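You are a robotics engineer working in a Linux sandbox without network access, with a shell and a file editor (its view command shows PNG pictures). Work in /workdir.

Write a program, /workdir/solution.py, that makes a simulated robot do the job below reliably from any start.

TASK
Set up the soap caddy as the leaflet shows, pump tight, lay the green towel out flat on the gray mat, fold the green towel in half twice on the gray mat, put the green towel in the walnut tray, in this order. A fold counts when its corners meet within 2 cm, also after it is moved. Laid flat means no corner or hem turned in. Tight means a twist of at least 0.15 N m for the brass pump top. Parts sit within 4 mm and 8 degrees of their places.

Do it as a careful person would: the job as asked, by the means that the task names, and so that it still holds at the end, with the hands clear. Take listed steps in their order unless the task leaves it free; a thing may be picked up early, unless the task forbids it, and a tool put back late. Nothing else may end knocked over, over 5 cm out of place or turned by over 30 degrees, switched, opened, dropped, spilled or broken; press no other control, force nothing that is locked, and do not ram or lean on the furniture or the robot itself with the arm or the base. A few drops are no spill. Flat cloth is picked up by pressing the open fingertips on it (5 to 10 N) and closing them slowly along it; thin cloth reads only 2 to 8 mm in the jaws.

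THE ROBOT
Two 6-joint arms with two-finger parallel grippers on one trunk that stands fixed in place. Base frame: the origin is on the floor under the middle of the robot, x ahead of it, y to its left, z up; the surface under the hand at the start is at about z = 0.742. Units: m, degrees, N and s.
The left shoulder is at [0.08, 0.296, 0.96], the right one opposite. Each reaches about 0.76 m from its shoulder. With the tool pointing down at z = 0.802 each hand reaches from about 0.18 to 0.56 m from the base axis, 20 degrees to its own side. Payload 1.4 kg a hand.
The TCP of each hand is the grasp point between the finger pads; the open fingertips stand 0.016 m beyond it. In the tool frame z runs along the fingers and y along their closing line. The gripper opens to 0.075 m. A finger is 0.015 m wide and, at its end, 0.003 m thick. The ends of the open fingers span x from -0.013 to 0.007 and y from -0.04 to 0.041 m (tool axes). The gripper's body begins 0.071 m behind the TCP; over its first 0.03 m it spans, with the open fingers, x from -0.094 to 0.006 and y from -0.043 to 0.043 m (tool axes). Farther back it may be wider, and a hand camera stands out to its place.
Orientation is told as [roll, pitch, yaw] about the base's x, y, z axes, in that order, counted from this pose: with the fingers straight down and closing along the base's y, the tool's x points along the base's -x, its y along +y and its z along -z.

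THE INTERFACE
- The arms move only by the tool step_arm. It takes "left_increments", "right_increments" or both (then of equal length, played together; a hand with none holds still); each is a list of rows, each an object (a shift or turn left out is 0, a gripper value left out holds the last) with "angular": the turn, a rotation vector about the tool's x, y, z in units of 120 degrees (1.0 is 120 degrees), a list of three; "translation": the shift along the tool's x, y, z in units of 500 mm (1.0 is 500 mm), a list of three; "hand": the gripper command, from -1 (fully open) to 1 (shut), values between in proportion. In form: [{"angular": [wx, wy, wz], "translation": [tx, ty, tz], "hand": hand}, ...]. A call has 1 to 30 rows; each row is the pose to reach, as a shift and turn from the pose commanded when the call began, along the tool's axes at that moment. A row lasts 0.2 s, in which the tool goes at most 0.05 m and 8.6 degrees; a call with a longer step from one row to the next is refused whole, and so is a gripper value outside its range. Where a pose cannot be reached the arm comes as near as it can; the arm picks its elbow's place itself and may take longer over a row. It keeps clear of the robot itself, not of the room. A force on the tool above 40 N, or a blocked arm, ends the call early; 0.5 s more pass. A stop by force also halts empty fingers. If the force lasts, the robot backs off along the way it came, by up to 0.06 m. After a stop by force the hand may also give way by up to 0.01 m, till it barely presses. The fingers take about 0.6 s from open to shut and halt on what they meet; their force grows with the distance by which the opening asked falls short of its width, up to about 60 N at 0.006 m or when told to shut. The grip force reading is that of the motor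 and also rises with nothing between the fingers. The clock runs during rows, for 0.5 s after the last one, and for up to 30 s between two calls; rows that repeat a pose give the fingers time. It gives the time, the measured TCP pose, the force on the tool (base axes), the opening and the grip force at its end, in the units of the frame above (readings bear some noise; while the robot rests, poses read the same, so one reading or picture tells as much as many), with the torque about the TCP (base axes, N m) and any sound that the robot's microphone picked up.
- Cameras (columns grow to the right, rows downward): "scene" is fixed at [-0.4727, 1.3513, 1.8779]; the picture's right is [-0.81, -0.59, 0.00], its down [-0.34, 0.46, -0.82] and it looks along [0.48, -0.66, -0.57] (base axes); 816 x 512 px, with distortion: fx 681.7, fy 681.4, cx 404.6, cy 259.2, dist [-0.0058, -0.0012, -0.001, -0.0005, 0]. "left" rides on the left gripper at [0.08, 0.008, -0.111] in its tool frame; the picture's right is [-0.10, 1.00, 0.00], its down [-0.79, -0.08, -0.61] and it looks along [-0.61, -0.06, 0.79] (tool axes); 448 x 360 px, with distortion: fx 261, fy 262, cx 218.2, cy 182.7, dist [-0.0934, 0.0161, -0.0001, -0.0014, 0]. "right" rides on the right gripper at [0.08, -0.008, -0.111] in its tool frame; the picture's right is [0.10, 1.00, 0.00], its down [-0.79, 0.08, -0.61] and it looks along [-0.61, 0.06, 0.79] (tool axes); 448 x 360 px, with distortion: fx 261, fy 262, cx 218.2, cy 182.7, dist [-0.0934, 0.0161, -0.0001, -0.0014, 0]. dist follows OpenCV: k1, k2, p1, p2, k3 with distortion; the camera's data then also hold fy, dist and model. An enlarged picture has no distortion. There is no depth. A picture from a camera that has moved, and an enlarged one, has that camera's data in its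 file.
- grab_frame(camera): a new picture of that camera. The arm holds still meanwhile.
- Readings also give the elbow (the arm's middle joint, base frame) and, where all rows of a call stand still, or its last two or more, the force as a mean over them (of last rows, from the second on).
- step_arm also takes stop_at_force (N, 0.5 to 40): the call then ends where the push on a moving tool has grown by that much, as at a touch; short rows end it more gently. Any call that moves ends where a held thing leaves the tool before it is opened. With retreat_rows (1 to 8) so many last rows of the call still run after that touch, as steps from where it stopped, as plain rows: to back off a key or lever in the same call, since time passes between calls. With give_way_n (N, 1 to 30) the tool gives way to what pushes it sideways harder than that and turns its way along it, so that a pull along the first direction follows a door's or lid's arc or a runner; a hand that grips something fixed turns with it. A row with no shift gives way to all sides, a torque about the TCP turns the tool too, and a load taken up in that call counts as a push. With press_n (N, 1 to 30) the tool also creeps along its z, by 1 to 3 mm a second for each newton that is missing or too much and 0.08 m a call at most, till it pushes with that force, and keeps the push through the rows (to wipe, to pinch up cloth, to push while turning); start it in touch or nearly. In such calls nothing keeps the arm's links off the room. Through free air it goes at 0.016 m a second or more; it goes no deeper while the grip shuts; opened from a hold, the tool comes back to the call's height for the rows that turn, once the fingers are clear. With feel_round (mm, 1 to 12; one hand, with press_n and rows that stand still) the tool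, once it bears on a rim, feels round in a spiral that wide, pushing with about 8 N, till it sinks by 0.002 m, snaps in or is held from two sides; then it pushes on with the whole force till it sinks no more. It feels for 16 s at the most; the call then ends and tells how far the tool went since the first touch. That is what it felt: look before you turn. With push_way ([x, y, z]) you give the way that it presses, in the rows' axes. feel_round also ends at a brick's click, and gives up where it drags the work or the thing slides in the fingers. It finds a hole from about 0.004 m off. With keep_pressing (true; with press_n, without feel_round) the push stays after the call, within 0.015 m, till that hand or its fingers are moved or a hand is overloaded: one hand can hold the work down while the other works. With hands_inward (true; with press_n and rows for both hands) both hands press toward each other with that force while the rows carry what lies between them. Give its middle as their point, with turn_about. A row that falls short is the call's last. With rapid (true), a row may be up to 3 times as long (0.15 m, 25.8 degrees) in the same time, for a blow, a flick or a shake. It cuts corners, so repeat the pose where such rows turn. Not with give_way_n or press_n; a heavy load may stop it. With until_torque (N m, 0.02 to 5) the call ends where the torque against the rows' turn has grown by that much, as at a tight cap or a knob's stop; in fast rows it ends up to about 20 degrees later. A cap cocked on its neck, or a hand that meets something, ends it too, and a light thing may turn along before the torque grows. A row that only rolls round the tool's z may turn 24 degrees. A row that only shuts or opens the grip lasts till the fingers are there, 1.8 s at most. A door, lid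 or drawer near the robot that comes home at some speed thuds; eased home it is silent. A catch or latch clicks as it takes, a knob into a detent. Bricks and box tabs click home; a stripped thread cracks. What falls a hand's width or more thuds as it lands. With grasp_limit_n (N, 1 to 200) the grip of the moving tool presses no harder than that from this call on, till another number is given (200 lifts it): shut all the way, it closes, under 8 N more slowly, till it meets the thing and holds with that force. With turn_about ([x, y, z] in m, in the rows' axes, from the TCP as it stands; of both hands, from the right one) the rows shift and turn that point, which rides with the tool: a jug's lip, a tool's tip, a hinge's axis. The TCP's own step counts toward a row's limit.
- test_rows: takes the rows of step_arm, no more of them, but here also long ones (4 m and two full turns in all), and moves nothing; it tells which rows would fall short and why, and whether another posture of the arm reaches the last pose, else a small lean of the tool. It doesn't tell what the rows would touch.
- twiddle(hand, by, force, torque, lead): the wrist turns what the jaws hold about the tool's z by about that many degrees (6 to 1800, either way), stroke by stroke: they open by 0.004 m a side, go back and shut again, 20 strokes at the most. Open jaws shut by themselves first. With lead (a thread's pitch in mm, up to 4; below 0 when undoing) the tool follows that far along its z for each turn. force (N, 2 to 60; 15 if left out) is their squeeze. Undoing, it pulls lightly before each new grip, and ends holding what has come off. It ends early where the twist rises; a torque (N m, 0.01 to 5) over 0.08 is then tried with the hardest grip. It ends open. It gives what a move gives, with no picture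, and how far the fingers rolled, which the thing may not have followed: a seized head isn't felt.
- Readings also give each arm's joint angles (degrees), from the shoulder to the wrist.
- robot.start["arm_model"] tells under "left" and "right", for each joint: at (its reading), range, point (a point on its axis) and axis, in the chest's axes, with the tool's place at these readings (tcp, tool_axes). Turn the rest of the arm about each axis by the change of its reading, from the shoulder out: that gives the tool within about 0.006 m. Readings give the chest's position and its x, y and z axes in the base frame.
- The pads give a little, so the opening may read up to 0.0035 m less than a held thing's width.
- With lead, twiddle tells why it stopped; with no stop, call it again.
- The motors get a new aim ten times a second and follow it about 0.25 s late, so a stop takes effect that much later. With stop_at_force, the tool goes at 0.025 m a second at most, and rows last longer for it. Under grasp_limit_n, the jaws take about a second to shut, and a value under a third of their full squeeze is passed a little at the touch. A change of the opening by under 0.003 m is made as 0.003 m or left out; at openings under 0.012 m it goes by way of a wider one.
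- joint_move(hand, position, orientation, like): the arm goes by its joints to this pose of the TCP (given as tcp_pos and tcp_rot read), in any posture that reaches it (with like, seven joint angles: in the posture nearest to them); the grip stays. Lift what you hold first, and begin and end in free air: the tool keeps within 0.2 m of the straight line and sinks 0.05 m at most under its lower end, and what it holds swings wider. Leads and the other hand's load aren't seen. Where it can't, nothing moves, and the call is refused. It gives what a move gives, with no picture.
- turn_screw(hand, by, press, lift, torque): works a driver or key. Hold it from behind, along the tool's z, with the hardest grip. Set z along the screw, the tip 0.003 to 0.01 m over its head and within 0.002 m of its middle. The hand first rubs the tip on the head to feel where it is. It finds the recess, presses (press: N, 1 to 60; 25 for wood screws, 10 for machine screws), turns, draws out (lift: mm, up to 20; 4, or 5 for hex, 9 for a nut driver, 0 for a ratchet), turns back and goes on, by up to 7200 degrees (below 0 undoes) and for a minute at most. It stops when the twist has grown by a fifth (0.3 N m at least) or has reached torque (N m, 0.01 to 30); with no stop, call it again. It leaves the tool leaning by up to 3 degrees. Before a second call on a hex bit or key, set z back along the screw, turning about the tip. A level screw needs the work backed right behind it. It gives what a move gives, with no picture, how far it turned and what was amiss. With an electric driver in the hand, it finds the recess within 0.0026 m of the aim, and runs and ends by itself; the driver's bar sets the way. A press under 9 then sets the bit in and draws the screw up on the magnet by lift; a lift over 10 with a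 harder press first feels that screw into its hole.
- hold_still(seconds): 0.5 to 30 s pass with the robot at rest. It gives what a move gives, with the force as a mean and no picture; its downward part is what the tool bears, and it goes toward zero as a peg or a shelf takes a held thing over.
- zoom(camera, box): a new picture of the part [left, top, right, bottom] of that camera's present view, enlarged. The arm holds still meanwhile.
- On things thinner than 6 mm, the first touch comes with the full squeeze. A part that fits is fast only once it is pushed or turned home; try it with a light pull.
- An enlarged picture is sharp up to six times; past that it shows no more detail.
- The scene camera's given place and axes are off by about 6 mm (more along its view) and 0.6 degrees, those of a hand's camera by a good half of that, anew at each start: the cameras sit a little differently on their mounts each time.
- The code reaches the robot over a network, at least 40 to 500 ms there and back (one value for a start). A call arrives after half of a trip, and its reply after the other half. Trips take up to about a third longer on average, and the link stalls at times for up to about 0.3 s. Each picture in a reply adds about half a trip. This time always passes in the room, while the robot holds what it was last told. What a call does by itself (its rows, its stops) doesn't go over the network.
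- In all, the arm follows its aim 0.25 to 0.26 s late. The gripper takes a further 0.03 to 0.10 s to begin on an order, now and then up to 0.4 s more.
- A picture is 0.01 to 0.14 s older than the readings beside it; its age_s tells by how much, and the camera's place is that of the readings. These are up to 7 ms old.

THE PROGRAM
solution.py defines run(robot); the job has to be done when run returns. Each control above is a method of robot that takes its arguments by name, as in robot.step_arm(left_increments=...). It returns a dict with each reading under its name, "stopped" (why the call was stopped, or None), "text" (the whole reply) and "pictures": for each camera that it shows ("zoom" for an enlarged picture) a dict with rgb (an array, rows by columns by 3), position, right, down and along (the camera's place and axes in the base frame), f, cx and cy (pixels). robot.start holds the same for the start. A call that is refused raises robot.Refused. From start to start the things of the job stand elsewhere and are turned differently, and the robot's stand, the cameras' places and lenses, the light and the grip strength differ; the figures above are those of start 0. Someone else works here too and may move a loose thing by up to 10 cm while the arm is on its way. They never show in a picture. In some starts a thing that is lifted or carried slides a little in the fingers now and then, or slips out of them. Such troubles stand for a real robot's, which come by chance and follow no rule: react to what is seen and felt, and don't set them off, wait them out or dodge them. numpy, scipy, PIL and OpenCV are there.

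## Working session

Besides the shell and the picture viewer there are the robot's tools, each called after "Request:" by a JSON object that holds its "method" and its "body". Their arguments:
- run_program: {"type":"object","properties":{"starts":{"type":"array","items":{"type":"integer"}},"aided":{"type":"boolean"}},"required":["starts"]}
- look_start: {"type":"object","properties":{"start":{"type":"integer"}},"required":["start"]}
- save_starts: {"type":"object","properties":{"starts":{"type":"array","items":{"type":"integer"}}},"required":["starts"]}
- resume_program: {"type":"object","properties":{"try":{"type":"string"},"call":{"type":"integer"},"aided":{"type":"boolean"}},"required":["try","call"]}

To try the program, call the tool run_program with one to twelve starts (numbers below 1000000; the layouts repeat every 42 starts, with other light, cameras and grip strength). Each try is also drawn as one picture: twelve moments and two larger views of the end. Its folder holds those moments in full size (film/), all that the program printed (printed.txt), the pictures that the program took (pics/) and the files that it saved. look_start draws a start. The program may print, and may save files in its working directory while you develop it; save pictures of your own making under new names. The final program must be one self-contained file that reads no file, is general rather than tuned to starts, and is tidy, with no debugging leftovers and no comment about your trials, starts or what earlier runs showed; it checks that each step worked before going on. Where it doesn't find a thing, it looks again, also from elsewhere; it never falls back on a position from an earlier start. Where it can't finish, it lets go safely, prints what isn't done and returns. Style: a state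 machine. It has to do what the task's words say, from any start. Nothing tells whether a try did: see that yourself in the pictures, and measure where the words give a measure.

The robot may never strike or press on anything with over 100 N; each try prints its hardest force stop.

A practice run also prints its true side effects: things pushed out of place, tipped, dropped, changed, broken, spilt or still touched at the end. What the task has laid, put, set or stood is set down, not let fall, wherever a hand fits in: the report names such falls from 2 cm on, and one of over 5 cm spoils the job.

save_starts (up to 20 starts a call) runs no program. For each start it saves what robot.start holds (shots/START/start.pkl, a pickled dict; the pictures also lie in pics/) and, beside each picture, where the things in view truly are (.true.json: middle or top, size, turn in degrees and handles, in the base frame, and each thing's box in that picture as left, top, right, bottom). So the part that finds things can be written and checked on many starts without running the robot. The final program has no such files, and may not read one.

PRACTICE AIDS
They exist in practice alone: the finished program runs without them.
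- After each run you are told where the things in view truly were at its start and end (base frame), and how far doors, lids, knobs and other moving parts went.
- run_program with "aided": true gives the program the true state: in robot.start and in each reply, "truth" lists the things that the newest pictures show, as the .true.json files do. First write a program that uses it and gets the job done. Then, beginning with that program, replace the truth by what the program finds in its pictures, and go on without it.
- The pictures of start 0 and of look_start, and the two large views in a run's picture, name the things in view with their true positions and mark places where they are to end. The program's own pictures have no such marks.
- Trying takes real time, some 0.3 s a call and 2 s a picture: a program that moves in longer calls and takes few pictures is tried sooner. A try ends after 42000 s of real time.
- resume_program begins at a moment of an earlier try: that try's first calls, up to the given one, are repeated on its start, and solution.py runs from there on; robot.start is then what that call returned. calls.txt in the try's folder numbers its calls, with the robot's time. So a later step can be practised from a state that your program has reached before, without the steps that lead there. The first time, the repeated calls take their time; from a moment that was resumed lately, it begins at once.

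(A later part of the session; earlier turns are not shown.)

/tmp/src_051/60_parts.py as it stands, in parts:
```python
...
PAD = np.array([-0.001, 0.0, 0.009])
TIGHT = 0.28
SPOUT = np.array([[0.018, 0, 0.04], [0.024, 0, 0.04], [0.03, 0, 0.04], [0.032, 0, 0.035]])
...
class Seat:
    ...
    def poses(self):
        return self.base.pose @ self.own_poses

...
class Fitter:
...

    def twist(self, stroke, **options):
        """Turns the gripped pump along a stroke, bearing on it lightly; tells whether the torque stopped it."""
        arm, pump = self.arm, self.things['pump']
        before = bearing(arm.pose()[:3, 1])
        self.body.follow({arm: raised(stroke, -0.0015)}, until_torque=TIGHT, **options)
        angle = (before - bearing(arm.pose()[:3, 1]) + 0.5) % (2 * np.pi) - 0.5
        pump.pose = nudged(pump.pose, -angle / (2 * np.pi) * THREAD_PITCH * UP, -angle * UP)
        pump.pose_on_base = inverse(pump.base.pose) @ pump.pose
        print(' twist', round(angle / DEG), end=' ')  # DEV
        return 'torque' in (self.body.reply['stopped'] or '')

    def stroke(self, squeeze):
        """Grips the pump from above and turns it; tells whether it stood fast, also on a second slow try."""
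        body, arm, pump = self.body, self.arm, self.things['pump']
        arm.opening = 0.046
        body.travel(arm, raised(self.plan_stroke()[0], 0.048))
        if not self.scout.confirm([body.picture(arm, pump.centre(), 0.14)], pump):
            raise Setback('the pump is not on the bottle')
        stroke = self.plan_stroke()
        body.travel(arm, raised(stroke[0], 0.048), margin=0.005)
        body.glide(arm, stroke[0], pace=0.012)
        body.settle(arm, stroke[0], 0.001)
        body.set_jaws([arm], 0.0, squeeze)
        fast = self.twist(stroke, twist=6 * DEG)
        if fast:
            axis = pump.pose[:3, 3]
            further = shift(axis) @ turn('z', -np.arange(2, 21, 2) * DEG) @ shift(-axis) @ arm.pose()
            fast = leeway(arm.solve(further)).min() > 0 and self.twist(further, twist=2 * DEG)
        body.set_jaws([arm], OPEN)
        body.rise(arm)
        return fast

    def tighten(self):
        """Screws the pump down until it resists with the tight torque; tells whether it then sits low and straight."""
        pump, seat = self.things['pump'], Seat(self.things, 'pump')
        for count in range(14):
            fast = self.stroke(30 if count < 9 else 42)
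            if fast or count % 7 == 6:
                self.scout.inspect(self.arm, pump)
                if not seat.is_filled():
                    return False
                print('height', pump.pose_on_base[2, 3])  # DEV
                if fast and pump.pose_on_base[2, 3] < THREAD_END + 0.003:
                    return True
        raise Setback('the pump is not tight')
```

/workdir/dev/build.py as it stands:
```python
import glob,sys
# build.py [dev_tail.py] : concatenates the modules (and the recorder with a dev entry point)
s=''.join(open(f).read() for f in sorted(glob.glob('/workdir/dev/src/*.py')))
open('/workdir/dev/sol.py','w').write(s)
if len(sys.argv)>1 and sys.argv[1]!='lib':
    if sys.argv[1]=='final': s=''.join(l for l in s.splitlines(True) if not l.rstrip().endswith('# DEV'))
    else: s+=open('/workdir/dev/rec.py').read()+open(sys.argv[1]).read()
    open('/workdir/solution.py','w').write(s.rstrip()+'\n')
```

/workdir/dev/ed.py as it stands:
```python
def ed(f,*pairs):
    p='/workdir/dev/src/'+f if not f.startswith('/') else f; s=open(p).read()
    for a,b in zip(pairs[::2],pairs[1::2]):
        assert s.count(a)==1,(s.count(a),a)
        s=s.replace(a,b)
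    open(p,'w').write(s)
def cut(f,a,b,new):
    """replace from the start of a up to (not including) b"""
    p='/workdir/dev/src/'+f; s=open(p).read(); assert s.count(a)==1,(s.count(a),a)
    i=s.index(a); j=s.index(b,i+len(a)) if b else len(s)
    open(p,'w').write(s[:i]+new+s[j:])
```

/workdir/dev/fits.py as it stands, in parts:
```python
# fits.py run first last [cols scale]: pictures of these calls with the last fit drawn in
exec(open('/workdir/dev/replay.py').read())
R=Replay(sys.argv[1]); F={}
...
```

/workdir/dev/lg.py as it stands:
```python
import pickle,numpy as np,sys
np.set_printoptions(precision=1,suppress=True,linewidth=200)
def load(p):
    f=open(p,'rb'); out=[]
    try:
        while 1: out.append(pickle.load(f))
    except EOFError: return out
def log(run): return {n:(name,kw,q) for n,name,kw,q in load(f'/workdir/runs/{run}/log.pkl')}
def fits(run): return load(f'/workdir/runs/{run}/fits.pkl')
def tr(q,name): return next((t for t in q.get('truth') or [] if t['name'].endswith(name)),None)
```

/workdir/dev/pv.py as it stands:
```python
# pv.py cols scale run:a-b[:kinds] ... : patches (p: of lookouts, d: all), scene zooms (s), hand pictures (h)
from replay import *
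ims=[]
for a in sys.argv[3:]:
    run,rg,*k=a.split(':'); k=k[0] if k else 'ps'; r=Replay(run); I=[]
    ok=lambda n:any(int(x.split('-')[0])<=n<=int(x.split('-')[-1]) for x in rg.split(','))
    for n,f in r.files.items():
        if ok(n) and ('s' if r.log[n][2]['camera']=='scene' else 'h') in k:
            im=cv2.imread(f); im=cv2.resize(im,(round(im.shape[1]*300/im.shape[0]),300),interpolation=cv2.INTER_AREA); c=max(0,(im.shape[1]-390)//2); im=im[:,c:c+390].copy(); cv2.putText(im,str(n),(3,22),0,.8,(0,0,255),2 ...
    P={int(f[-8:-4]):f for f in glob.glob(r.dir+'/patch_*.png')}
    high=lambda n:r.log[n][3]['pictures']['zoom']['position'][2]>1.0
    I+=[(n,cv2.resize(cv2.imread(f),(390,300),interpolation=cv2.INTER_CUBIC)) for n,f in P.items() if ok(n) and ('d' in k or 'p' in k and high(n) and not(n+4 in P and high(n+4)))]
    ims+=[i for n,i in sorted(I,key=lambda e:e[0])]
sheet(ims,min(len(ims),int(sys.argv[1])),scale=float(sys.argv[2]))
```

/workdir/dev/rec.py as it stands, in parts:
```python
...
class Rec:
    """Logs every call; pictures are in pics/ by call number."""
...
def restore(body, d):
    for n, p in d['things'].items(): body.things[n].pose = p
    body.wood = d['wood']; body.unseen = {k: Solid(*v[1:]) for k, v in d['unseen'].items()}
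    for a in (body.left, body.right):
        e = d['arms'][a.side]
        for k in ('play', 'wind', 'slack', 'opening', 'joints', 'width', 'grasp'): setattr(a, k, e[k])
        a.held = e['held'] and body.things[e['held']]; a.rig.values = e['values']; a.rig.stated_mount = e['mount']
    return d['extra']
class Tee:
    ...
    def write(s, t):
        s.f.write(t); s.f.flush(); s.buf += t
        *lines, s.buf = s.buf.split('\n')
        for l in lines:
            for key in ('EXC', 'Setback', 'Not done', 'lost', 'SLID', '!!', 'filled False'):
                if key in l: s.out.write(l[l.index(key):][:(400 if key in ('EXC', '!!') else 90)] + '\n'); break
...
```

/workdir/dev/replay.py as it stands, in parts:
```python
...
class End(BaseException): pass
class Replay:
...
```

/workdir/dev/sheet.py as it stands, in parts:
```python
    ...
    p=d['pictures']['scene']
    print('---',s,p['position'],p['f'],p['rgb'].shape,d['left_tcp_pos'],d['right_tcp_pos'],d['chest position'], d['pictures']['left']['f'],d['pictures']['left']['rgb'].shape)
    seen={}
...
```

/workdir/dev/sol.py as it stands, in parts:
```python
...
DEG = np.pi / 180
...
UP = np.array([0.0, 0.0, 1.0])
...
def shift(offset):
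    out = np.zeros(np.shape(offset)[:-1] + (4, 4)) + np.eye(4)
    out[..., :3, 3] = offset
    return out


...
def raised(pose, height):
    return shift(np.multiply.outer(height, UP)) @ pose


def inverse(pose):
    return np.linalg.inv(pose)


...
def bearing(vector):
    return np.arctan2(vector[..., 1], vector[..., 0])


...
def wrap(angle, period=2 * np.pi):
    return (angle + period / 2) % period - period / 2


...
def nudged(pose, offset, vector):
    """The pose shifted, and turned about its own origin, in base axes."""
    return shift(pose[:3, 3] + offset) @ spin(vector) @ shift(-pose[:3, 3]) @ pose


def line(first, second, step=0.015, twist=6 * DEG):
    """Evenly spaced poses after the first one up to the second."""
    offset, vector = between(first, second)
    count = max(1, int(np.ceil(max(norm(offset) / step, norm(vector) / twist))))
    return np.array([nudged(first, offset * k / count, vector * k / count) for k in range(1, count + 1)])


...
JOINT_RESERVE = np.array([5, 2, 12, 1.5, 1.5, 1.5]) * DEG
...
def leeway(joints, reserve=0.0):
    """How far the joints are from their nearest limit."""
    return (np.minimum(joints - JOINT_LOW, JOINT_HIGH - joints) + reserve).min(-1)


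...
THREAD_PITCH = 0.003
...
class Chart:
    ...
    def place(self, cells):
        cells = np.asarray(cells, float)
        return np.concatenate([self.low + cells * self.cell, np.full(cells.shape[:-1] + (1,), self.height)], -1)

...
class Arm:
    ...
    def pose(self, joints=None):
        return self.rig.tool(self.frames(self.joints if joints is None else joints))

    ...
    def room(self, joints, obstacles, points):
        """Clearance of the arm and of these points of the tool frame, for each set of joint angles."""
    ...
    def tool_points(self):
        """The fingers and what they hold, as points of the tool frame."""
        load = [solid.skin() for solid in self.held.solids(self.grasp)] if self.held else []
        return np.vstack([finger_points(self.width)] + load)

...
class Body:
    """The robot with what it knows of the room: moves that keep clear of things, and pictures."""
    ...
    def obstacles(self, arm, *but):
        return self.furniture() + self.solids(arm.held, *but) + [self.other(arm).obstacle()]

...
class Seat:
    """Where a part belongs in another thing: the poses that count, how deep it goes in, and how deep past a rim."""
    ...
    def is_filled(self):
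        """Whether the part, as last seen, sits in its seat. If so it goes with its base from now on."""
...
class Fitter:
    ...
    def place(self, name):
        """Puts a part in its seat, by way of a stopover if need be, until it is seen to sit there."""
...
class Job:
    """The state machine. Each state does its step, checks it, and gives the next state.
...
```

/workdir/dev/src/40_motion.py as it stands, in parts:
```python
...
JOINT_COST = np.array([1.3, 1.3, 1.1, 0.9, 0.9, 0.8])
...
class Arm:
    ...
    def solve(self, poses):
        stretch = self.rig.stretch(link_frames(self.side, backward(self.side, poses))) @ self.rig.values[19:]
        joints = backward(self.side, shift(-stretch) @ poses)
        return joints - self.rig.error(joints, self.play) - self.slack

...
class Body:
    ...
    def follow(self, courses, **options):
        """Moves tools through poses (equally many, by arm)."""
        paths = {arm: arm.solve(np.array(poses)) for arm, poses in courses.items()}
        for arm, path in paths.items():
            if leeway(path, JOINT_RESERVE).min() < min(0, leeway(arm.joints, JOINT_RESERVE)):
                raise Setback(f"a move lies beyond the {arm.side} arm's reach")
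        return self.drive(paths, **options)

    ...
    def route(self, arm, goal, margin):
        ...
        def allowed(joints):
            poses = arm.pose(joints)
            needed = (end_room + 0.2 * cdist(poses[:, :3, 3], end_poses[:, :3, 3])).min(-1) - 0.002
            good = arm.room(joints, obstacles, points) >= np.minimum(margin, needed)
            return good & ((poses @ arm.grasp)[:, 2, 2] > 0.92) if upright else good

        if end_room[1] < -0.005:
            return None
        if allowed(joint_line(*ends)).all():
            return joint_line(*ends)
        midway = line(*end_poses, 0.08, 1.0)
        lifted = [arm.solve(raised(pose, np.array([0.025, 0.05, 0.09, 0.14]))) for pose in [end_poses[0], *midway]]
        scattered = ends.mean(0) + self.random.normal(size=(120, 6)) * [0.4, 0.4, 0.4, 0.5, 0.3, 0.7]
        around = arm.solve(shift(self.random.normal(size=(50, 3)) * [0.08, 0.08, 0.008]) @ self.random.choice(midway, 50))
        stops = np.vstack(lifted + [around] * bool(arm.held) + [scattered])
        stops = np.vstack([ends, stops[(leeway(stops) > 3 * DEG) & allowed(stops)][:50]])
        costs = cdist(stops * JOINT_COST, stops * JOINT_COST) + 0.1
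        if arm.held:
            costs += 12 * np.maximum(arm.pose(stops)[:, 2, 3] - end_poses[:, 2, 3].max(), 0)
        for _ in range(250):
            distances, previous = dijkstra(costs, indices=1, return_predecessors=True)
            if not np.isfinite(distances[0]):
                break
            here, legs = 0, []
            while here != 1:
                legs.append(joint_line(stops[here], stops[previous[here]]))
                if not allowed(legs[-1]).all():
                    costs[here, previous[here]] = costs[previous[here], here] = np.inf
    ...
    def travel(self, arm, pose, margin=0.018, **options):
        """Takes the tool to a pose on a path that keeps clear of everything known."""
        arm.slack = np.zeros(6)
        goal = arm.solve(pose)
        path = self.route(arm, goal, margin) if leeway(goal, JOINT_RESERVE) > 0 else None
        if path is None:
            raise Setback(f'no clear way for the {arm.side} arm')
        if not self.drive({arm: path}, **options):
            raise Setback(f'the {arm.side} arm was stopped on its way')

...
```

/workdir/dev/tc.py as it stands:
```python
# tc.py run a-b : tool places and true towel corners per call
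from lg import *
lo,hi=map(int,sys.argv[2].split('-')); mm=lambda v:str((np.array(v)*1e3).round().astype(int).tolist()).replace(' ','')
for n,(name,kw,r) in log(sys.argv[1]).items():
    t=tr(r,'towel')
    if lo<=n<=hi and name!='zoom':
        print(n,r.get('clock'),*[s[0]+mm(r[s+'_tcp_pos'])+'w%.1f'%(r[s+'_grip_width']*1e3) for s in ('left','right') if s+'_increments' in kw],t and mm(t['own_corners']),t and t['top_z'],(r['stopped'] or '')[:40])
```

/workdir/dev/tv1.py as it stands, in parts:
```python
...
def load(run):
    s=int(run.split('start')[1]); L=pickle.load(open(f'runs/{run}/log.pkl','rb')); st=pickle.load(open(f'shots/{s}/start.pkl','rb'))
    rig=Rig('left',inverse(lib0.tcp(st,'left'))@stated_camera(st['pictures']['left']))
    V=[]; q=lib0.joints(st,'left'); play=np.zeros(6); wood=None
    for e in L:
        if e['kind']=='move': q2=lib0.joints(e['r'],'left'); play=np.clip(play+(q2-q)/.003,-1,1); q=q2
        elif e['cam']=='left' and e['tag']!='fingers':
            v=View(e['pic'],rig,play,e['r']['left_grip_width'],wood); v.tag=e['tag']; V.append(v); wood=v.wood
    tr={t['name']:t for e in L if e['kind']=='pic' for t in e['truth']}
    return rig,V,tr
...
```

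```bash
cd /workdir/dev; export OMP_NUM_THREADS=1; cat > tt.py <<'E'
# tt.py run a-b names.. : per call tool place, force, torque and true places when changed
from lg import *
lo,hi=map(int,sys.argv[2].split('-')); mm=lambda v,k=1e3:str((np.array(v)*k).round().astype(int).tolist()).replace(' ',''); last={}
for n,(name,kw,r) in log(sys.argv[1]).items():
    if lo<=n<=hi and name!='zoom':
        s=''
        for k in sys.argv[3:]:
            t=tr(r,k)
            if t:
                v=mm(t.get('centre',t.get('top')))+str(t.get('yaw'))+''.join(' %s=%s'%(a,t[a]) for a in t if 'tilt' in a or 'tip' in a)
                if last.get(k)!=v: s+=' '+k+v
                last[k]=v
        if s or hi-lo<25: print(n,mm(r['left_tcp_pos']),mm(r['left_tcp_rot'],1),'w%.0f'%(r['left_grip_width']*1e3),'F',mm(r['left_contact_force'],1),'Tz',r['left_wrist_torque'][2],s,(r['stopped'] or '')[:50])
E
python tt.py 052_start2 60-243 bottle caddy top; python - <<'E'
from lg import *
L=log('052_start2')
for n,(name,kw,r) in L.items():
    if 'until_torque' in kw: print(n,len(kw['left_increments']),r['left_wrist_torque'],[l for l in r['text'].split('\n') if not l.startswith(('left_','right_','chest','clock'))][:2])
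print(tr(L[240][2],'bottle'))
E
```

```text
60 [558,461,828] [5,-21,-23] w50 F [3,2,-4] Tz -0.05  bottle[548,447,798]-112.0 tilt=3 caddy[400,360,751]-90.0 tilt=0 top[537,580,755]-14.0 tilt=101 
62 [429,405,852] [4,-25,-2] w50 F [7,3,-4] Tz -0.09  bottle[432,397,822]-91.0 tilt=1 
65 [429,402,845] [4,-25,-3] w50 F [0,1,1] Tz -0.02  bottle[432,394,817]-91.0 tilt=1 
66 [429,402,840] [3,-24,-2] w50 F [-6,-2,-3] Tz -0.02  bottle[432,394,812]-91.0 tilt=0 
67 [429,401,841] [3,-24,-3] w50 F [3,1,-2] Tz 0.0  bottle[432,393,812]-91.0 tilt=1 
70 [426,402,838] [3,-24,-2] w50 F [6,0,-2] Tz 0.05  bottle[429,392,809]-91.0 tilt=1 
71 [428,402,839] [4,-25,-3] w50 F [-2,-1,-4] Tz 0.08  bottle[431,393,810]-91.0 tilt=1 
72 [433,403,843] [4,-26,-3] w50 F [-1,0,-2] Tz 0.0  bottle[436,395,814]-91.0 tilt=1 
73 [426,400,836] [3,-24,-2] w50 F [-3,0,0] Tz 0.0  bottle[429,393,808]-91.0 tilt=1 
74 [431,403,822] [4,-26,-2] w50 F [1,0,0] Tz 0.03  bottle[434,394,794]-90.0 tilt=2 
75 [431,402,822] [4,-26,-2] w60 F [0,0,1] Tz 0.05  bottle[433,394,793]-90.0 tilt=0 
120 [522,588,776] [-9,-42,79] w29 F [-1,0,0] Tz -0.02  top[535,581,756]-13.0 tilt=101 
121 [521,586,800] [-9,-42,78] w29 F [-1,0,-3] Tz -0.04  top[534,580,778]-13.0 tilt=101 
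123 [416,385,907] [13,65,-81] w29 F [5,-4,-3] Tz 0.09  top[421,399,896]165.0 tilt=2 
126 [417,383,895] [11,66,-83] w29 F [-3,2,2] Tz 0.08  top[422,398,886]164.0 tilt=2 
127 [422,382,894] [13,65,-82] w29 F [1,-1,1] Tz 0.03  top[427,397,883]164.0 tilt=2 
128 [418,383,894] [13,66,-82] w29 F [3,-1,-1] Tz -0.01  top[424,398,884]164.0 tilt=2 
129 [420,383,896] [14,66,-81] w29 F [-5,4,2] Tz -0.04  top[426,397,887]164.0 tilt=2 
130 [419,382,859] [14,66,-81] w29 F [0,0,2] Tz 0.0  top[425,398,850]164.0 tilt=2 
131 [419,384,856] [12,66,-82] w29 F [-3,3,1] Tz 0.04  top[424,398,847]164.0 tilt=2 
132 [420,382,858] [14,66,-81] w29 F [3,-4,-3] Tz -0.03  top[425,397,847]164.0 tilt=2 
133 [420,383,857] [13,66,-82] w29 F [2,-2,-1] Tz 0.0  top[425,398,847]164.0 tilt=2 
136 [417,382,856] [12,66,-83] w29 F [3,-3,-2] Tz 0.0  bottle[432,394,793]-90.0 tilt=0 top[422,398,846]164.0 tilt=3 
137 [419,383,856] [13,66,-82] w29 F [-1,0,0] Tz 0.05  top[424,398,845]163.0 tilt=2 
138 [417,382,857] [12,66,-83] w29 F [-1,1,-3] Tz -0.03  top[422,398,847]164.0 tilt=2 
139 [420,383,856] [13,66,-82] w29 F [0,0,0] Tz 0.06  top[425,397,846]163.0 tilt=2 
140 [420,381,852] [15,66,-81] w29 F [-4,3,3] Tz 0.0  bottle[433,394,793]-90.0 tilt=0 top[426,397,843]164.0 tilt=3 
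141 [416,384,853] [12,66,-83] w29 F [2,-2,-4] Tz -0.02  bottle[432,394,793]-90.0 tilt=0 top[422,398,843]164.0 tilt=3 
142 [417,384,857] [12,66,-83] w29 F [1,-1,-3] Tz 0.0  top[422,397,846]164.0 tilt=2 
143 [418,382,857] [12,66,-83] w29 F [3,-2,-2] Tz 0.05  top[423,397,846]163.0 tilt=2 
144 [418,384,858] [12,66,-83] w29 F [0,-2,-4] Tz -0.01  top[423,397,848]163.0 tilt=2 
147 [421,382,858] [15,65,-80] w29 F [-6,4,3] Tz -0.02  top[426,396,849]164.0 tilt=2 
148 [417,384,856] [12,66,-82] w29 F [1,0,1] Tz 0.0  top[423,397,847]164.0 tilt=2 
149 [417,385,856] [12,66,-82] w29 F [-1,0,0] Tz -0.01  top[423,398,847]164.0 tilt=2 
150 [417,385,855] [13,66,-82] w29 F [3,-3,-2] Tz 0.03  top[423,398,845]164.0 tilt=2 
151 [421,384,852] [14,66,-81] w29 F [-4,2,3] Tz 0.06  bottle[433,395,793]-90.0 tilt=0 top[427,397,843]164.0 tilt=2 
152 [416,382,853] [11,66,-83] w29 F [5,-2,-5] Tz -0.05  bottle[432,395,794]-90.0 tilt=1 top[421,398,843]164.0 tilt=3 
153 [419,384,858] [13,66,-82] w29 F [-1,-1,-2] Tz 0.03  bottle[433,395,793]-90.0 tilt=0 top[424,397,847]164.0 tilt=2 
154 [420,382,857] [13,66,-82] w29 F [0,0,-2] Tz -0.01  top[425,397,847]164.0 tilt=2 
155 [419,382,857] [13,66,-82] w29 F [0,1,0] Tz -0.02  top[424,397,848]164.0 tilt=2 
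158 [420,381,856] [13,66,-82] w29 F [-2,2,2] Tz -0.02  top[425,397,847]164.0 tilt=2 
159 [419,381,856] [13,66,-82] w29 F [0,0,1] Tz 0.0  top[424,397,846]164.0 tilt=2 
160 [419,381,849] [13,66,-82] w29 F [-3,1,3] Tz 0.03  bottle[433,394,793]-90.0 tilt=0 top[425,397,840]164.0 tilt=2 
161 [420,381,849] [13,66,-82] w75 F [-2,1,1] Tz 0.0  top[424,397,838]165.0 tilt=0 
177 [434,403,862] [7,-4,-101] w29 F [6,0,3] Tz 0.11  bottle[433,394,793]-91.0 tilt=1 top[437,401,838]54.0 tilt=1 
178 [432,403,860] [6,-4,-101] w75 F [2,0,0] Tz 0.02  bottle[433,394,793]-91.0 tilt=0 top[438,401,837]54.0 tilt=0 
185 [431,402,855] [-5,-13,68] w29 F [0,0,2] Tz 0.03  top[438,401,838]54.0 tilt=0 
186 [434,404,857] [6,-4,-101] w29 F [4,0,-2] Tz 0.07  top[429,386,836]-113.0 tilt=0 
197 [435,402,856] [7,-6,-83] w29 F [4,1,2] Tz 0.11  top[436,402,835]71.0 tilt=0 
198 [435,403,857] [6,-4,-101] w29 F [4,1,0] Tz 0.08  top[438,401,834]53.0 tilt=0 
206 [432,404,854] [-5,-13,68] w29 F [-5,-2,-1] Tz -0.01  top[439,401,834]53.0 tilt=0 
207 [434,402,855] [6,-5,-101] w29 F [4,-1,1] Tz 0.12  top[429,386,833]-114.0 tilt=0 
218 [435,401,853] [7,-7,-83] w29 F [2,1,1] Tz 0.1  top[436,402,832]69.0 tilt=0 
219 [435,403,853] [6,-5,-101] w29 F [6,0,0] Tz 0.07  top[439,401,831]51.0 tilt=0 
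230 [433,390,859] [7,-9,-97] w30 F [8,-1,6] Tz 0.76  bottle[439,376,798]-118.0 tilt=11 caddy[400,364,751]-118.0 tilt=0 top[438,367,836]-45.0 tilt=12 
231 [433,402,857] [6,-4,-101] w75 F [0,0,2] Tz 0.06  top[438,367,836]-45.0 tilt=11 
177 19 [-0.15, 0.17, 0.11] ["left joints allow a turn about the tool's z of: [0.0, -240.0]"]
186 29 [-0.07, -0.11, 0.07] ["left joints allow a turn about the tool's z of: [0.0, -240.0]"]
197 30 [-0.04, -0.08, 0.11] ["left joints allow a turn about the tool's z of: [20.0, -220.0]"]
198 3 [-0.1, -0.09, 0.08] ["left joints allow a turn about the tool's z of: [0.0, -240.0]"]
207 29 [-0.03, 0.03, 0.12] ["left joints allow a turn about the tool's z of: [0.0, -240.0]"]
218 30 [-0.06, -0.08, 0.1] ["left joints allow a turn about the tool's z of: [20.0, -220.0]"]
219 3 [-0.02, -0.04, 0.07] ["left joints allow a turn about the tool's z of: [0.0, -240.0]"]
230 29 [-0.71, 0.66, 0.76] ["left joints allow a turn about the tool's z of: [0.0, -240.0]"]
{'name': 'square soap bottle', 'centre': [0.439, 0.376, 0.798], 'size': [0.05, 0.05, 0.09], 'yaw': -118.0, 'tilt': 11, 'foot_top_z': [0.747, 0.849]}
```

```bash
cd /workdir/dev; export OMP_NUM_THREADS=1; cat > tq.py <<'E'
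from lg import *
for run in sys.argv[1:]:
    L=log(run); out=[]; prev=None; tot=0
    for n,(name,kw,r) in L.items():
        if 'until_torque' in kw:
            a=(prev['left_tcp_rot'][2]-r['left_tcp_rot'][2]+30)%360-30; b=(tr(prev,'top')['yaw']-tr(r,'top')['yaw']+30)%360-30; tot+=b
            if r['stopped'] or r['left_wrist_torque'][2]>.2: out.append('%d:%.0f/%.0f T%.2f>%.2f %s b%s/%s'%(n,a,b,prev['left_wrist_torque'][2],r['left_wrist_torque'][2],(r['stopped'] or 'NOSTOP'.rjust(17))[11:17],tr(r,'bottle')['tilt'],tr(r,'caddy')['yaw'])); txt=r['stopped']
        if name=='step_arm': prev=r
    print(run[4:],round(tot),*out,sep=' | ')
print(txt)
E
python tq.py 052_start{2,15,37,19,30,5,18,1,3,4,6,7}
```

```text
start2 | 930 | 230:162/96 T0.05>0.76 NOSTOP b11/-118.0
start15 | 901 | 254:63/61 T0.06>-0.06 row 13 b1/-90.0 | 255:1/0 T-0.06>-0.01 row 4  b1/-90.0
start37 | 901 | 272:83/67 T0.00>0.00 row 16 b0/-90.0 | 273:2/1 T0.00>-0.03 row 4  b0/-90.0
start19 | 901 | 198:84/62 T0.03>-0.26 row 17 b0/-90.0 | 199:3/3 T-0.26>0.00 row 4  b0/-90.0
start30 | 902 | 237:128/124 T0.00>-0.03 row 23 b0/-90.0 | 238:1/0 T-0.03>-0.03 row 4  b0/-90.0
start5 | 900 | 190:163/162 T0.01>0.31 NOSTOP b0/-90.0 | 201:21/6 T0.02>-0.04 row 5  b0/-90.0 | 202:1/0 T-0.04>-0.03 row 4  b0/-90.0
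start18 | 902 | 316:58/56 T0.01>0.00 row 11 b1/-90.0 | 317:1/0 T0.00>0.02 row 4  b1/-90.0
start1 | 901 | 305:52/51 T-0.03>0.01 row 11 b0/-90.0 | 306:1/0 T0.01>-0.05 row 4  b0/-90.0
start3 | 900 | 163:17/17 T0.09>0.26 NOSTOP b0/-90.0 | 172:15/13 T0.03>-0.02 row 5  b1/-90.0 | 173:1/1 T-0.02>-0.08 row 4  b1/-90.0
start4 | 902 | 181:60/58 T0.06>0.01 row 12 b0/-90.0 | 182:1/0 T0.01>-0.01 row 4  b0/-90.0
start6 | 903 | 228:167/167 T0.00>0.26 NOSTOP b0/-90.0 | 238:34/19 T0.00>-0.04 row 8  b0/-90.0 | 239:2/2 T-0.04>0.00 row 4  b0/-90.0
start7 | 902 | 198:86/79 T0.00>-0.22 row 17 b0/-90.0 | 199:3/3 T-0.22>0.00 row 5  b0/-90.0
stopped in row 5 (left hand): the torque grew by the amount asked; the commanded pose is now the measured one
```

```bash
cd /workdir/dev; export OMP_NUM_THREADS=1; python - <<'E'
from lg import *
for s in (2,15,37,19,30,5,18,1,3,4,6,7):
    L=log('052_start%d'%s)
    R=[r for n,(name,kw,r) in L.items() if 'until_torque' in kw and not r['stopped']]
    print(s,[round(r['left_wrist_torque'][2]*100) for r in R],round(np.median([r['left_gripper_force'] for r in R])),max(r['left_gripper_force'] for n,(name,kw,r) in L.items() if name=='step_arm'))
E
for s in 19 30 6; do echo "## $s"; grep -B2 "no clear way" ../runs/052_start$s/out.txt | cut -c1-200; done; sed -n '/seat the dish call/,/seat the soap call/p' ../runs/052_start6/out.txt | cut -c1-200 | head -24
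```

```text
2 [11, 7, 11, 8, 12, 10, 7, 76] 27 41.7
15 [9, 6, 9, 11, 5, 15, 10] 27 56.6
37 [8, 11, 11, 6, 9, 7, 11] 28 60.5
19 [8, 8, 14, 8, 11, 5, 10] 30 52.7
30 [11, 11, 6, 7, 7, 11, 3, 10] 30 52.6
5 [10, 9, 13, 14, 14, 6, 31] 26 53.6
18 [12, 8, 10, 8, 11, 13, 13] 29 51.8
1 [10, 7, 11, 5, 6, 5, 9] 26 53.7
3 [14, 9, 11, 7, 8, 9, 26] 28 50.7
4 [7, 10, 8, 8, 9, 4, 11] 26 53.4
6 [13, 11, 12, 10, 13, 8, 26] 26 54.8
7 [8, 8, 8, 9, 12, 7, 9] 27 57.6
## 19
confirm pump 0.7 [ -0.9  -1.1  -0.1 -19.9]
confirm pump 0.65 [  0.3  -0.4  -0.3 -21. ]
 grip 0.019 H 0.63 [ 0.2  0.6 32.3]Setback in "set the pump on": no clear way for the left arm
--
confirm candle 0.63 [-1.1 -0.3 -0.  -0. ]
confirm candle 0.65 [0.5 0.1 0.  0. ]
 grip 0.0408 H 0.53 [-0.3  0.2 -0.8]Setback in "seat the candle": no clear way for the left arm
## 30
confirm candle 0.73 [-1.8  1.2  0.  -0. ]
confirm candle 0.74 [0.4 0.2 0.  0. ]
 grip 0.0406 H 0.57 [ 0.1 -0.6  9.1]Setback in "seat the candle": no clear way for the left arm
## 6
confirm candle 0.75 [2.7 0.8 0.  0. ]
confirm candle 0.75 [-0.4  0.7  0.   0. ]
 grip 0.0406 H 0.62 [ 0.6 -0.7 10.1]Setback in "seat the candle": no clear way for the left arm
--
confirm dish 0.76 [-0.9  0.7  0.   1.9]
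confirm dish 0.74 [-0.   0.8  0.1 -0.2]
 grip 0.0555 H 0.66 [ 0.4 -0.5 -1.2]Setback in "seat the dish": no clear way for the left arm
== set down call 330 t=448 cpu=60
Setback in "set down": no clear way for the left arm
== seat the dish call 312 t=428 cpu=59
confirm dish 0.81 0.81 [0.6 3.8 7.1] [0.2 0.2 0.  1.8]
plan dish 2.7 1.5 True
confirm dish 0.76 [-0.9  0.7  0.   1.9]
confirm dish 0.74 [-0.   0.8  0.1 -0.2]
 grip 0.0555 H 0.66 [ 0.4 -0.5 -1.2]Setback in "seat the dish": no clear way for the left arm
== set down call 330 t=448 cpu=60
Setback in "set down": no clear way for the left arm
== let go call 331 t=450 cpu=63
== seat the dish call 334 t=460 cpu=63
confirm dish 0.74 0.75 [1.1 6.8 4.5] [-0.1 -0.1  0.  -3.8]
plan dish 2.7 1.5 True
confirm dish 0.76 [ 1.2  0.2  0.  -4.5]
confirm dish 0.74 [ 0.1 -0.   0.1  1.9]
 grip 0.0558 H 0.67 [ 0.2 -0.6 -1. ] B 0.6 2 H 0.66 [ 0.1 -0.   2. ] B 0.65 4 H 0.61 [ 0.2 -0.3  0.1] down [ 0.2 -0.3  0.4]
confirm dish 0.84 0.84 [-0.1 -0.9  4.7] [ 0.  -0.3 -0.   1.4]
 filled True [ 0.  -0.3 -0. ] [0.  0.  0.1]
== seat the soap call 377 t=501 cpu=66
```

```bash
cd /workdir/dev; export OMP_NUM_THREADS=1; cat replay.py; cat > rj.py <<'E'
# job_at(run,call): Job rebuilt at a checkpoint, fed with the logged replies
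from replay import *
note=lambda *a:None
def job_at(run,n):
    r=Replay(run); r.n=n; rec=Rec(r,n); j=Job(rec); e=restore(j.body,pickle.load(open(r.dir+'/cp_%d.pkl'%n,'rb'))); j.lays,j.folds=e['lays'],e['folds']
    for name in ('bottle','pump','candle','dish','soap'):
        if j.body.things[name].pose is not None: Seat(j.body.things,name).is_filled()
    return j
E
grep -h -E "^== (seat the candle|set the pump)" ../runs/052_start{19,30,6}/out.txt
```

```text
import sys,pickle,glob,os
sys.path.insert(0,'/workdir/dev')
for _f in ('/workdir/dev/sol.py','/workdir/dev/rec.py'): exec(compile(open(_f).read(),_f,'exec'))
def rundir(r): return sorted(glob.glob(f'/workdir/runs/*{r}'))[-1]
def read_log(run):
    out=[]; f=open(rundir(run)+'/log.pkl','rb')
    while True:
        try: out.append(pickle.load(f))
        except EOFError: return out
class End(BaseException): pass
class Replay:
    offline=True
    class Refused(Exception): pass
    def __init__(s,run,at=None):
        s.dir=rundir(run); L=read_log(run); s.log={e[0]:e for e in L}; s.start=L[0][3]; s.n=L[0][0] if at is None else at; s.views={}
        F=sorted(glob.glob(s.dir+'/pics/*zoom.png'),key=lambda f:int(os.path.basename(f).split('_')[0])); Z=[e[0] for e in L if e[1]=='zoom']
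        s.files=dict(zip(Z,F[len(F)-len(Z):]))
    def get(s,n):
        r=dict(s.log[n][3])
        r['pictures']={k:dict(p,rgb=cv2.imread(s.files[n])[:,:,::-1]) for k,p in r['pictures'].items() if k=='zoom'}
        return r
    def __getattr__(s,name):
        if name.startswith('__'): raise AttributeError(name)
        def call(**kw):
            s.n+=1
            if s.n not in s.log: raise End()
            if name=='zoom':
                while s.log[s.n][1]!='zoom':
                    s.n+=1
                    if s.n not in s.log: raise End()
            elif s.log[s.n][1]=='zoom':
                s.n-=1; return s.get(max(k for k in s.log if k<=s.n and s.log[k][1]!='zoom'))
            return s.get(s.n)
        return call
def draw(view,things=(),k=1,text=None):
    im=cv2.resize(np.clip(view.rgb[:,:,::-1]*(.7+.3*view.free[...,None]),0,255).astype(np.uint8),None,fx=k,fy=k,interpolation=cv2.INTER_CUBIC)
    for t in things:
        if t.pose is None: continue
        P,_,_=view.outline(t,t.pose); P=P[view.shows(P,others(things,t))]
        for u in view.project(P): cv2.circle(im,tuple(np.round((u+.5)*k-.5).astype(int).tolist()),1,(0,255,0),-1)
    cv2.putText(im,str(text or getattr(view,'n','')),(3,14),0,.5,(0,255,255),1)
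    return im
def sheet(ims,cols,out='/workdir/dev/a.png',scale=1):
    h=max(i.shape[0] for i in ims); w=max(i.shape[1] for i in ims); M=np.zeros((-(-len(ims)//cols)*h,cols*w,3),np.uint8)
    for k,i in enumerate(ims): M[k//cols*h:k//cols*h+i.shape[0],k%cols*w:k%cols*w+i.shape[1]]=i
    cv2.imwrite(out,cv2.resize(M,None,fx=scale,fy=scale,interpolation=cv2.INTER_AREA))
== set the pump on call 74 t=120 cpu=38
== set the pump on call 95 t=154 cpu=44
== seat the candle call 207 t=339 cpu=52
== seat the candle call 232 t=376 cpu=57
== set the pump on call 94 t=162 cpu=39
== seat the candle call 246 t=420 cpu=51
== seat the candle call 271 t=463 cpu=54
== set the pump on call 89 t=128 cpu=38
== seat the candle call 247 t=358 cpu=52
== seat the candle call 271 t=391 cpu=56
```

```bash
cd /workdir/dev; export OMP_NUM_THREADS=1; cat > /tmp/q.py <<'E'
exec(open('/workdir/dev/replay.py').read()); exec(open('/workdir/dev/rj.py').read().replace('from replay import *',''))
import io,contextlib
_r=Body.route
def route(s,arm,goal,margin):
    p=_r(s,arm,goal,margin)
    if p is None:
        ob=s.obstacles(arm); pts=arm.tool_points()
        for nm,q in (('from',arm.joints),('to',goal)):
            R=[arm.room(q,[o],pts) for o in ob]; k=np.argmin(R); sys.stderr.write(' %s %s %s room %.1f %s %s\n'%(nm,(q/DEG).round(),(arm.pose(q)[:3,3]*1e3).round(),R[k]*1e3,(ob[k].pose[:3,3]*1e3).round(),(ob[k].half*2e3).round()))
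    return p
Body.route=route
for run,n,name in (('052_start19',74,'pump'),('052_start19',207,'candle'),('052_start30',246,'candle'),('052_start6',247,'candle'),('052_start6',312,'dish')):
    with contextlib.redirect_stdout(io.StringIO()):
        j=job_at(run,n)
        try: j.fitter.place(name)
        except (Setback,End) as e: sys.stderr.write('%s %s\n'%(run,e))
E
python /tmp/q.py
```

```text
 from [ 49.  22. 123.   9.  18.  48.] [332. 566. 804.] room 9.5 [384. 495. 786.] [50. 50. 76.]
 to [-20.  12. 136.  15.  -4.  20.] [343. 228. 805.] room 27.2 [500.   0. 240.] [2000. 3000. 1000.]
052_start19 no clear way for the left arm
052_start19 a move lies beyond the left arm's reach
 from [10. 59. 56. 70. -7. 39.] [485. 423. 818.] room -1.2 [486. 421. 798.] [42. 42. 50.]
 to [11. 53. 53. 76. -4. 42.] [487. 421. 871.] room 25.4 [497. 484. 864.] [34.  6. 11.]
052_start30 no clear way for the left arm
 from [34. 38. 95. 48.  1.  5.] [355. 500. 806.] room 28.0 [500.   0. 240.] [2000. 3000. 1000.]
 to [ -9.  53.  65.  63.   1. -10.] [484. 223. 819.] room 18.1 [484. 294. 858.] [18. 18. 26.]
052_start6 no clear way for the left arm
052_start6 a move lies beyond the left arm's reach
```

```bash
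cd /workdir/dev; export OMP_NUM_THREADS=1; cat > /tmp/q.py <<'E'
exec(open('/workdir/dev/replay.py').read()); exec(open('/workdir/dev/rj.py').read().replace('from replay import *',''))
import io,contextlib
_r=Body.route
def route(s,arm,goal,margin):
    p=_r(s,arm,goal,margin)
    if arm.held:
        for m in (.018,.012):
            t=time.time(); P=[_r(s,arm,goal,m) for _ in range(6)]
            sys.stderr.write(' %s %s %.1fs'%(m,[None if p is None else round(arm.pose(p)[:,2,3].max()*1e3) for p in P],(time.time()-t)/6))
        raise End()
    return p
Body.route=route
for run,n,name in (('052_start19',74,'pump'),('052_start19',207,'candle'),('052_start30',246,'candle'),('052_start6',247,'candle'),('052_start6',312,'dish')):
    with contextlib.redirect_stdout(io.StringIO()):
        j=job_at(run,n)
        try: j.fitter.place(name)
        except (Setback,End) as e: sys.stderr.write('%s %s\n'%(run,e))
E
python /tmp/q.py
```

```text
 0.018 [1271, None, None, 951, None, None] 0.3s 0.012 [944, 944, 944, 944, 944, 944] 0.3s052_start19 
 0.018 [891, 913, 920, None, 853, 877] 1.8s 0.012 [None, 846, None, 911, 839, 909] 2.4s052_start19 
 0.018 [822, 820, 899, 902, 902, 879] 1.6s 0.012 [817, 902, 819, 819, 816, 816] 1.3s052_start30 
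 0.018 [None, 822, None, None, None, 911] 2.0s 0.012 [822, None, 845, None, None, 822] 1.8s052_start6 
 0.018 [892, 915, 908, 869, 825, 860] 0.8s 0.012 [823, 815, 822, 817, 838, 856] 0.6s052_start6 
```

```bash
cd /workdir/dev; export OMP_NUM_THREADS=1; python - <<'E'
from ed import *
cut('40_motion.py',"        midway = line(*end_poses","        for _ in range(250):",'''        stops = self.waypoints(arm, ends)
        stops = np.vstack([ends, stops[(leeway(stops) > 3 * DEG) & allowed(stops)][:55]])
        costs = cdist(stops * JOINT_COST, stops * JOINT_COST) + 0.1
        if arm.held:
            costs += 12 * np.maximum(arm.pose(stops)[:, 2, 3] - end_poses[:, 2, 3].max(), 0)
        for share in (0.5, 0.25, 0.75):
            i, j = np.nonzero(np.triu(np.isfinite(costs), 1))
            barred = ~allowed(stops[i] + share * (stops[j] - stops[i]))
            costs[i[barred], j[barred]] = costs[j[barred], i[barred]] = np.inf
''')
ed('40_motion.py',"    def route(",'''    def waypoints(self, arm, ends):
        """Joint angles that a detour may pass: above the straight way, beside it, and anywhere near."""
        first, last = arm.pose(ends)
        midway, normal = line(first, last, 0.08, 1.0), self.random.normal
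        above = [raised(pose, np.array([0.025, 0.05, 0.09, 0.14, 0.18])) for pose in [first, *midway]]
        beside = shift(normal(size=(50, 3)) * [0.08, 0.08, 0.008]) @ self.random.choice(midway, 50)
        scattered = ends.mean(0) + normal(size=(120, 6)) * [0.4, 0.4, 0.4, 0.5, 0.3, 0.7]
        return np.vstack([arm.solve(np.vstack(above + [beside] * bool(arm.held))), scattered])

    def route(''',"""        path = self.route(arm, goal, margin) if leeway(goal, JOINT_RESERVE) > 0 else None
""","""        routes = (self.route(arm, goal, share * margin) for share in (1, 0.7, 0.5) if leeway(goal, JOINT_RESERVE) > 0)
        path = next((route for route in routes if route is not None), None)
""","""            return good & ((poses @ arm.grasp)[:, 2, 2] > 0.92) if upright else good
""","""            if arm.held:
                good &= poses[:, 2, 3] < end_poses[:, 2, 3].max() + 0.2
            return good & ((poses @ arm.grasp)[:, 2, 2] > 0.92) if upright else good
""")
cut('60_parts.py',"    def twist(","    def stroke(",'''    def twist(self, stroke, rate):
        """Turns the gripped pump along a stroke, bit by bit and bearing on it lightly; tells whether it resisted."""
        body, arm, pump = self.body, self.arm, self.things['pump']
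        for bit in np.array_split(raised(stroke, -0.0015), 1 + len(stroke) // 11):
            before = bearing(arm.pose()[:3, 1])
            body.follow({arm: bit}, twist=rate, until_torque=TIGHT)
            angle = wrap(before - bearing(arm.pose()[:3, 1]))
            pump.pose = nudged(pump.pose, -angle / (2 * np.pi) * THREAD_PITCH * UP, -angle * UP)
            pump.pose_on_base = inverse(pump.base.pose) @ pump.pose
            if 'torque' in (body.reply['stopped'] or '') or body.reply['left_wrist_torque'][2] > TIGHT:
                return True
        return False

''')
ed('60_parts.py',"TIGHT = 0.28","TIGHT = 0.25","self.twist(stroke, twist=6 * DEG)","self.twist(stroke, 6 * DEG)","self.twist(further, twist=2 * DEG)","self.twist(further, 2 * DEG)","self.stroke(30 if count < 9 else 42)","self.stroke(33 if count < 9 else 42)")
E
python build.py lib; python /tmp/q.py; python pv.py 5 .8 052_start3:516,540,560,584,604,628,657,679,696,717:p 052_start5:638,659:p 052_start6:611,631:p 052_start37:567:p
```

```text
 0.018 [984, 984, 984, 984, 984, 984] 0.4s 0.012 [944, 944, 944, 944, 944, 944] 0.4s052_start19 
 0.018 [913, 870, 827, 888, 863, 992] 0.2s 0.012 [834, 823, 926, 828, 954, 909] 0.2s052_start19 
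 0.018 [902, 945, 902, 902, 902, 902] 0.1s 0.012 [902, 902, 825, 823, 826, 902] 0.1s052_start30 
 0.018 [893, 956, 871, 838, 890, 861] 0.2s 0.012 [956, 896, 956, 823, 825, 911] 0.3s052_start6 
 0.018 [None, 926, 813, 948, 815, 924] 0.1s 0.012 [834, 816, 819, 818, 822, 810] 0.2s052_start6 
```

View /workdir/dev/a.png

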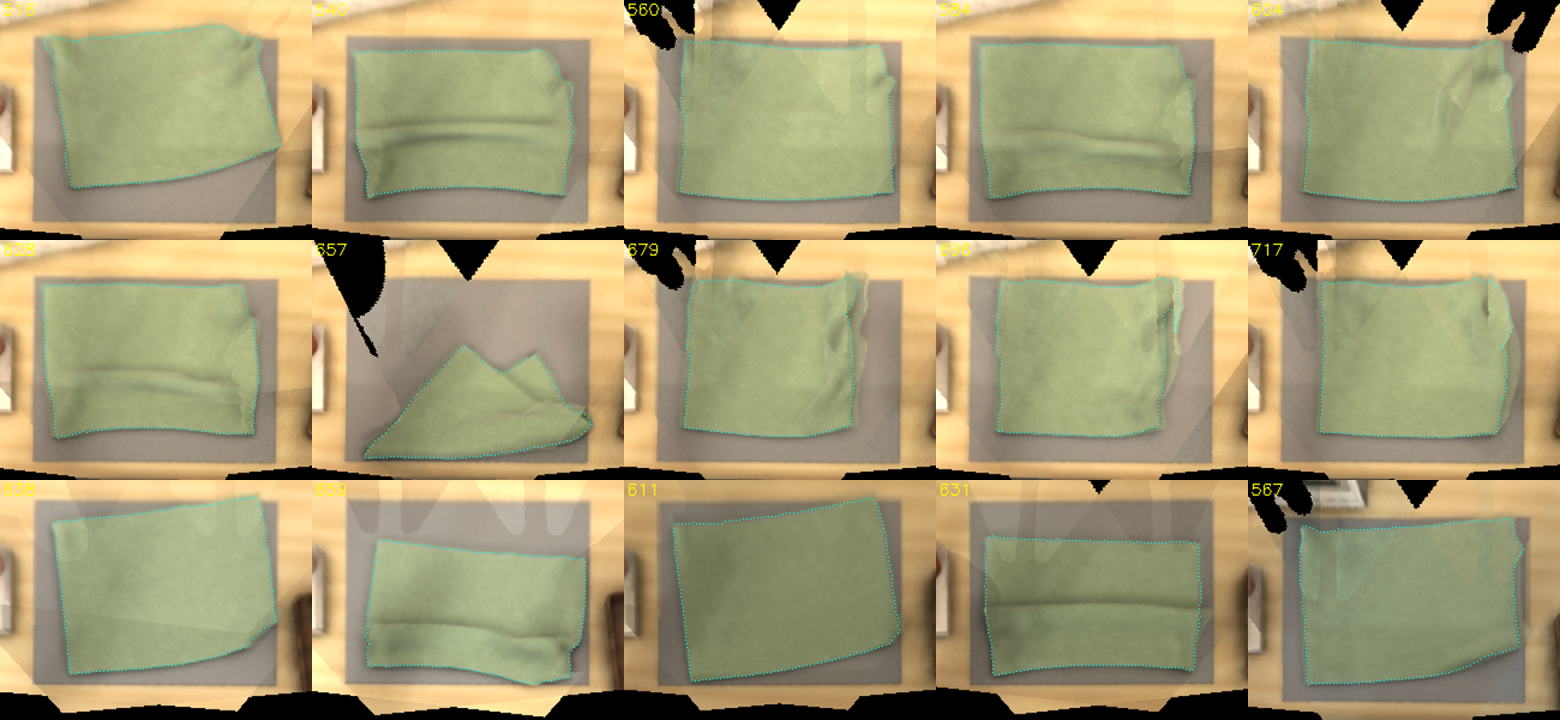

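```bash
cd /workdir/dev; export OMP_NUM_THREADS=1; python tc.py 052_start6 616-628; sed -n '/lay the towel flat call 611/,/look at/p' ../runs/052_start6/out.txt | sed -E 's/\[\[.*\]\]//' | cut -c1-300; python pv.py 4 1 052_start6:611-655:s 052_start5:638-659:s 052_start3:516-604,657-679:s
```

```text
616 928.4 l[319,90,771]w50.2 r[380,-216,769]w50.2 [[613,-201,747],[559,132,746],[305,103,746],[383,-228,745]] 0.754 
617 929.4 l[320,89,762]w50.2 r[379,-214,761]w49.9 [[613,-201,747],[559,132,746],[305,102,746],[382,-229,743]] 0.75 
618 938.6 l[322,73,760]w6.2 r[379,-210,760]w4.0 [[602,-211,747],[541,141,746],[306,83,749],[375,-218,743]] 0.765 
619 940.0 l[326,73,829]w5.9 r[382,-206,831]w4.0 [[586,-213,747],[522,138,746],[310,84,816],[370,-227,803]] 0.831 
620 942.7 l[433,98,1004]w5.9 r[434,-185,1008]w3.7 [[429,-210,798],[493,132,814],[418,106,988],[413,-190,977]] 1.017 
621 943.5 l[437,106,1002]w5.9 r[440,-191,1006]w4.0 [[455,-209,793],[498,138,813],[422,111,985],[419,-194,974]] 1.015 
622 945.5 l[572,102,1003]w5.9 r[570,-190,1004]w3.7 [[632,-199,805],[649,135,832],[563,107,983],[565,-189,963]] 1.028 
624 950.1 l[330,102,760]w5.9 r[336,-182,765]w3.7 [[528,-224,749],[542,129,747],[319,116,744],[330,-187,744]] 0.768 
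625 951.5 l[333,106,760]w44.6 r[335,-184,764]w45.0 [[528,-224,749],[542,129,747],[316,118,746],[333,-196,744]] 0.766 
626 953.1 l[329,108,812]w45.0 [[528,-224,749],[542,129,747],[313,120,746],[333,-196,744]] 0.766 
627 954.7 r[336,-184,818]w45.0 [[528,-224,749],[542,129,747],[313,120,746],[319,-214,745]] 0.766 
628 956.5 r[310,-180,1018]w14.9 [[528,-224,749],[542,129,747],[313,120,746],[319,-214,745]] 0.766 
== lay the towel flat call 611 t=919 cpu=105
poise left [322.5  88.1 742. ] 0.0 [ 0. -0.]
 drift left [ 0.7 -2.   0. ]
poise right [ 384.5 -219.5  742. ] 0.1 [ 0. -0.]
 drift right [-0.5  1.   0. ]
 pinched left 0.0062 [  1.3 -16.4   2.9]
 pinched right 0.004 [-0.7  3.9  3.4]
-- 618 edge -1  0.88
 course left [0. 0.] course right [0. 0.] course left [ 0. 20.] course right [ 0. 10.] course left [ 0. 20.] course right [ 0. 10.] span 294 course left [ 0. 40.] course right [ 0. 40.]-- 622 hang 0.288  0.22
 course left [ 0. 10.] course right [ 0. 10.]== look at the towel call 627 t=955 cpu=106
```

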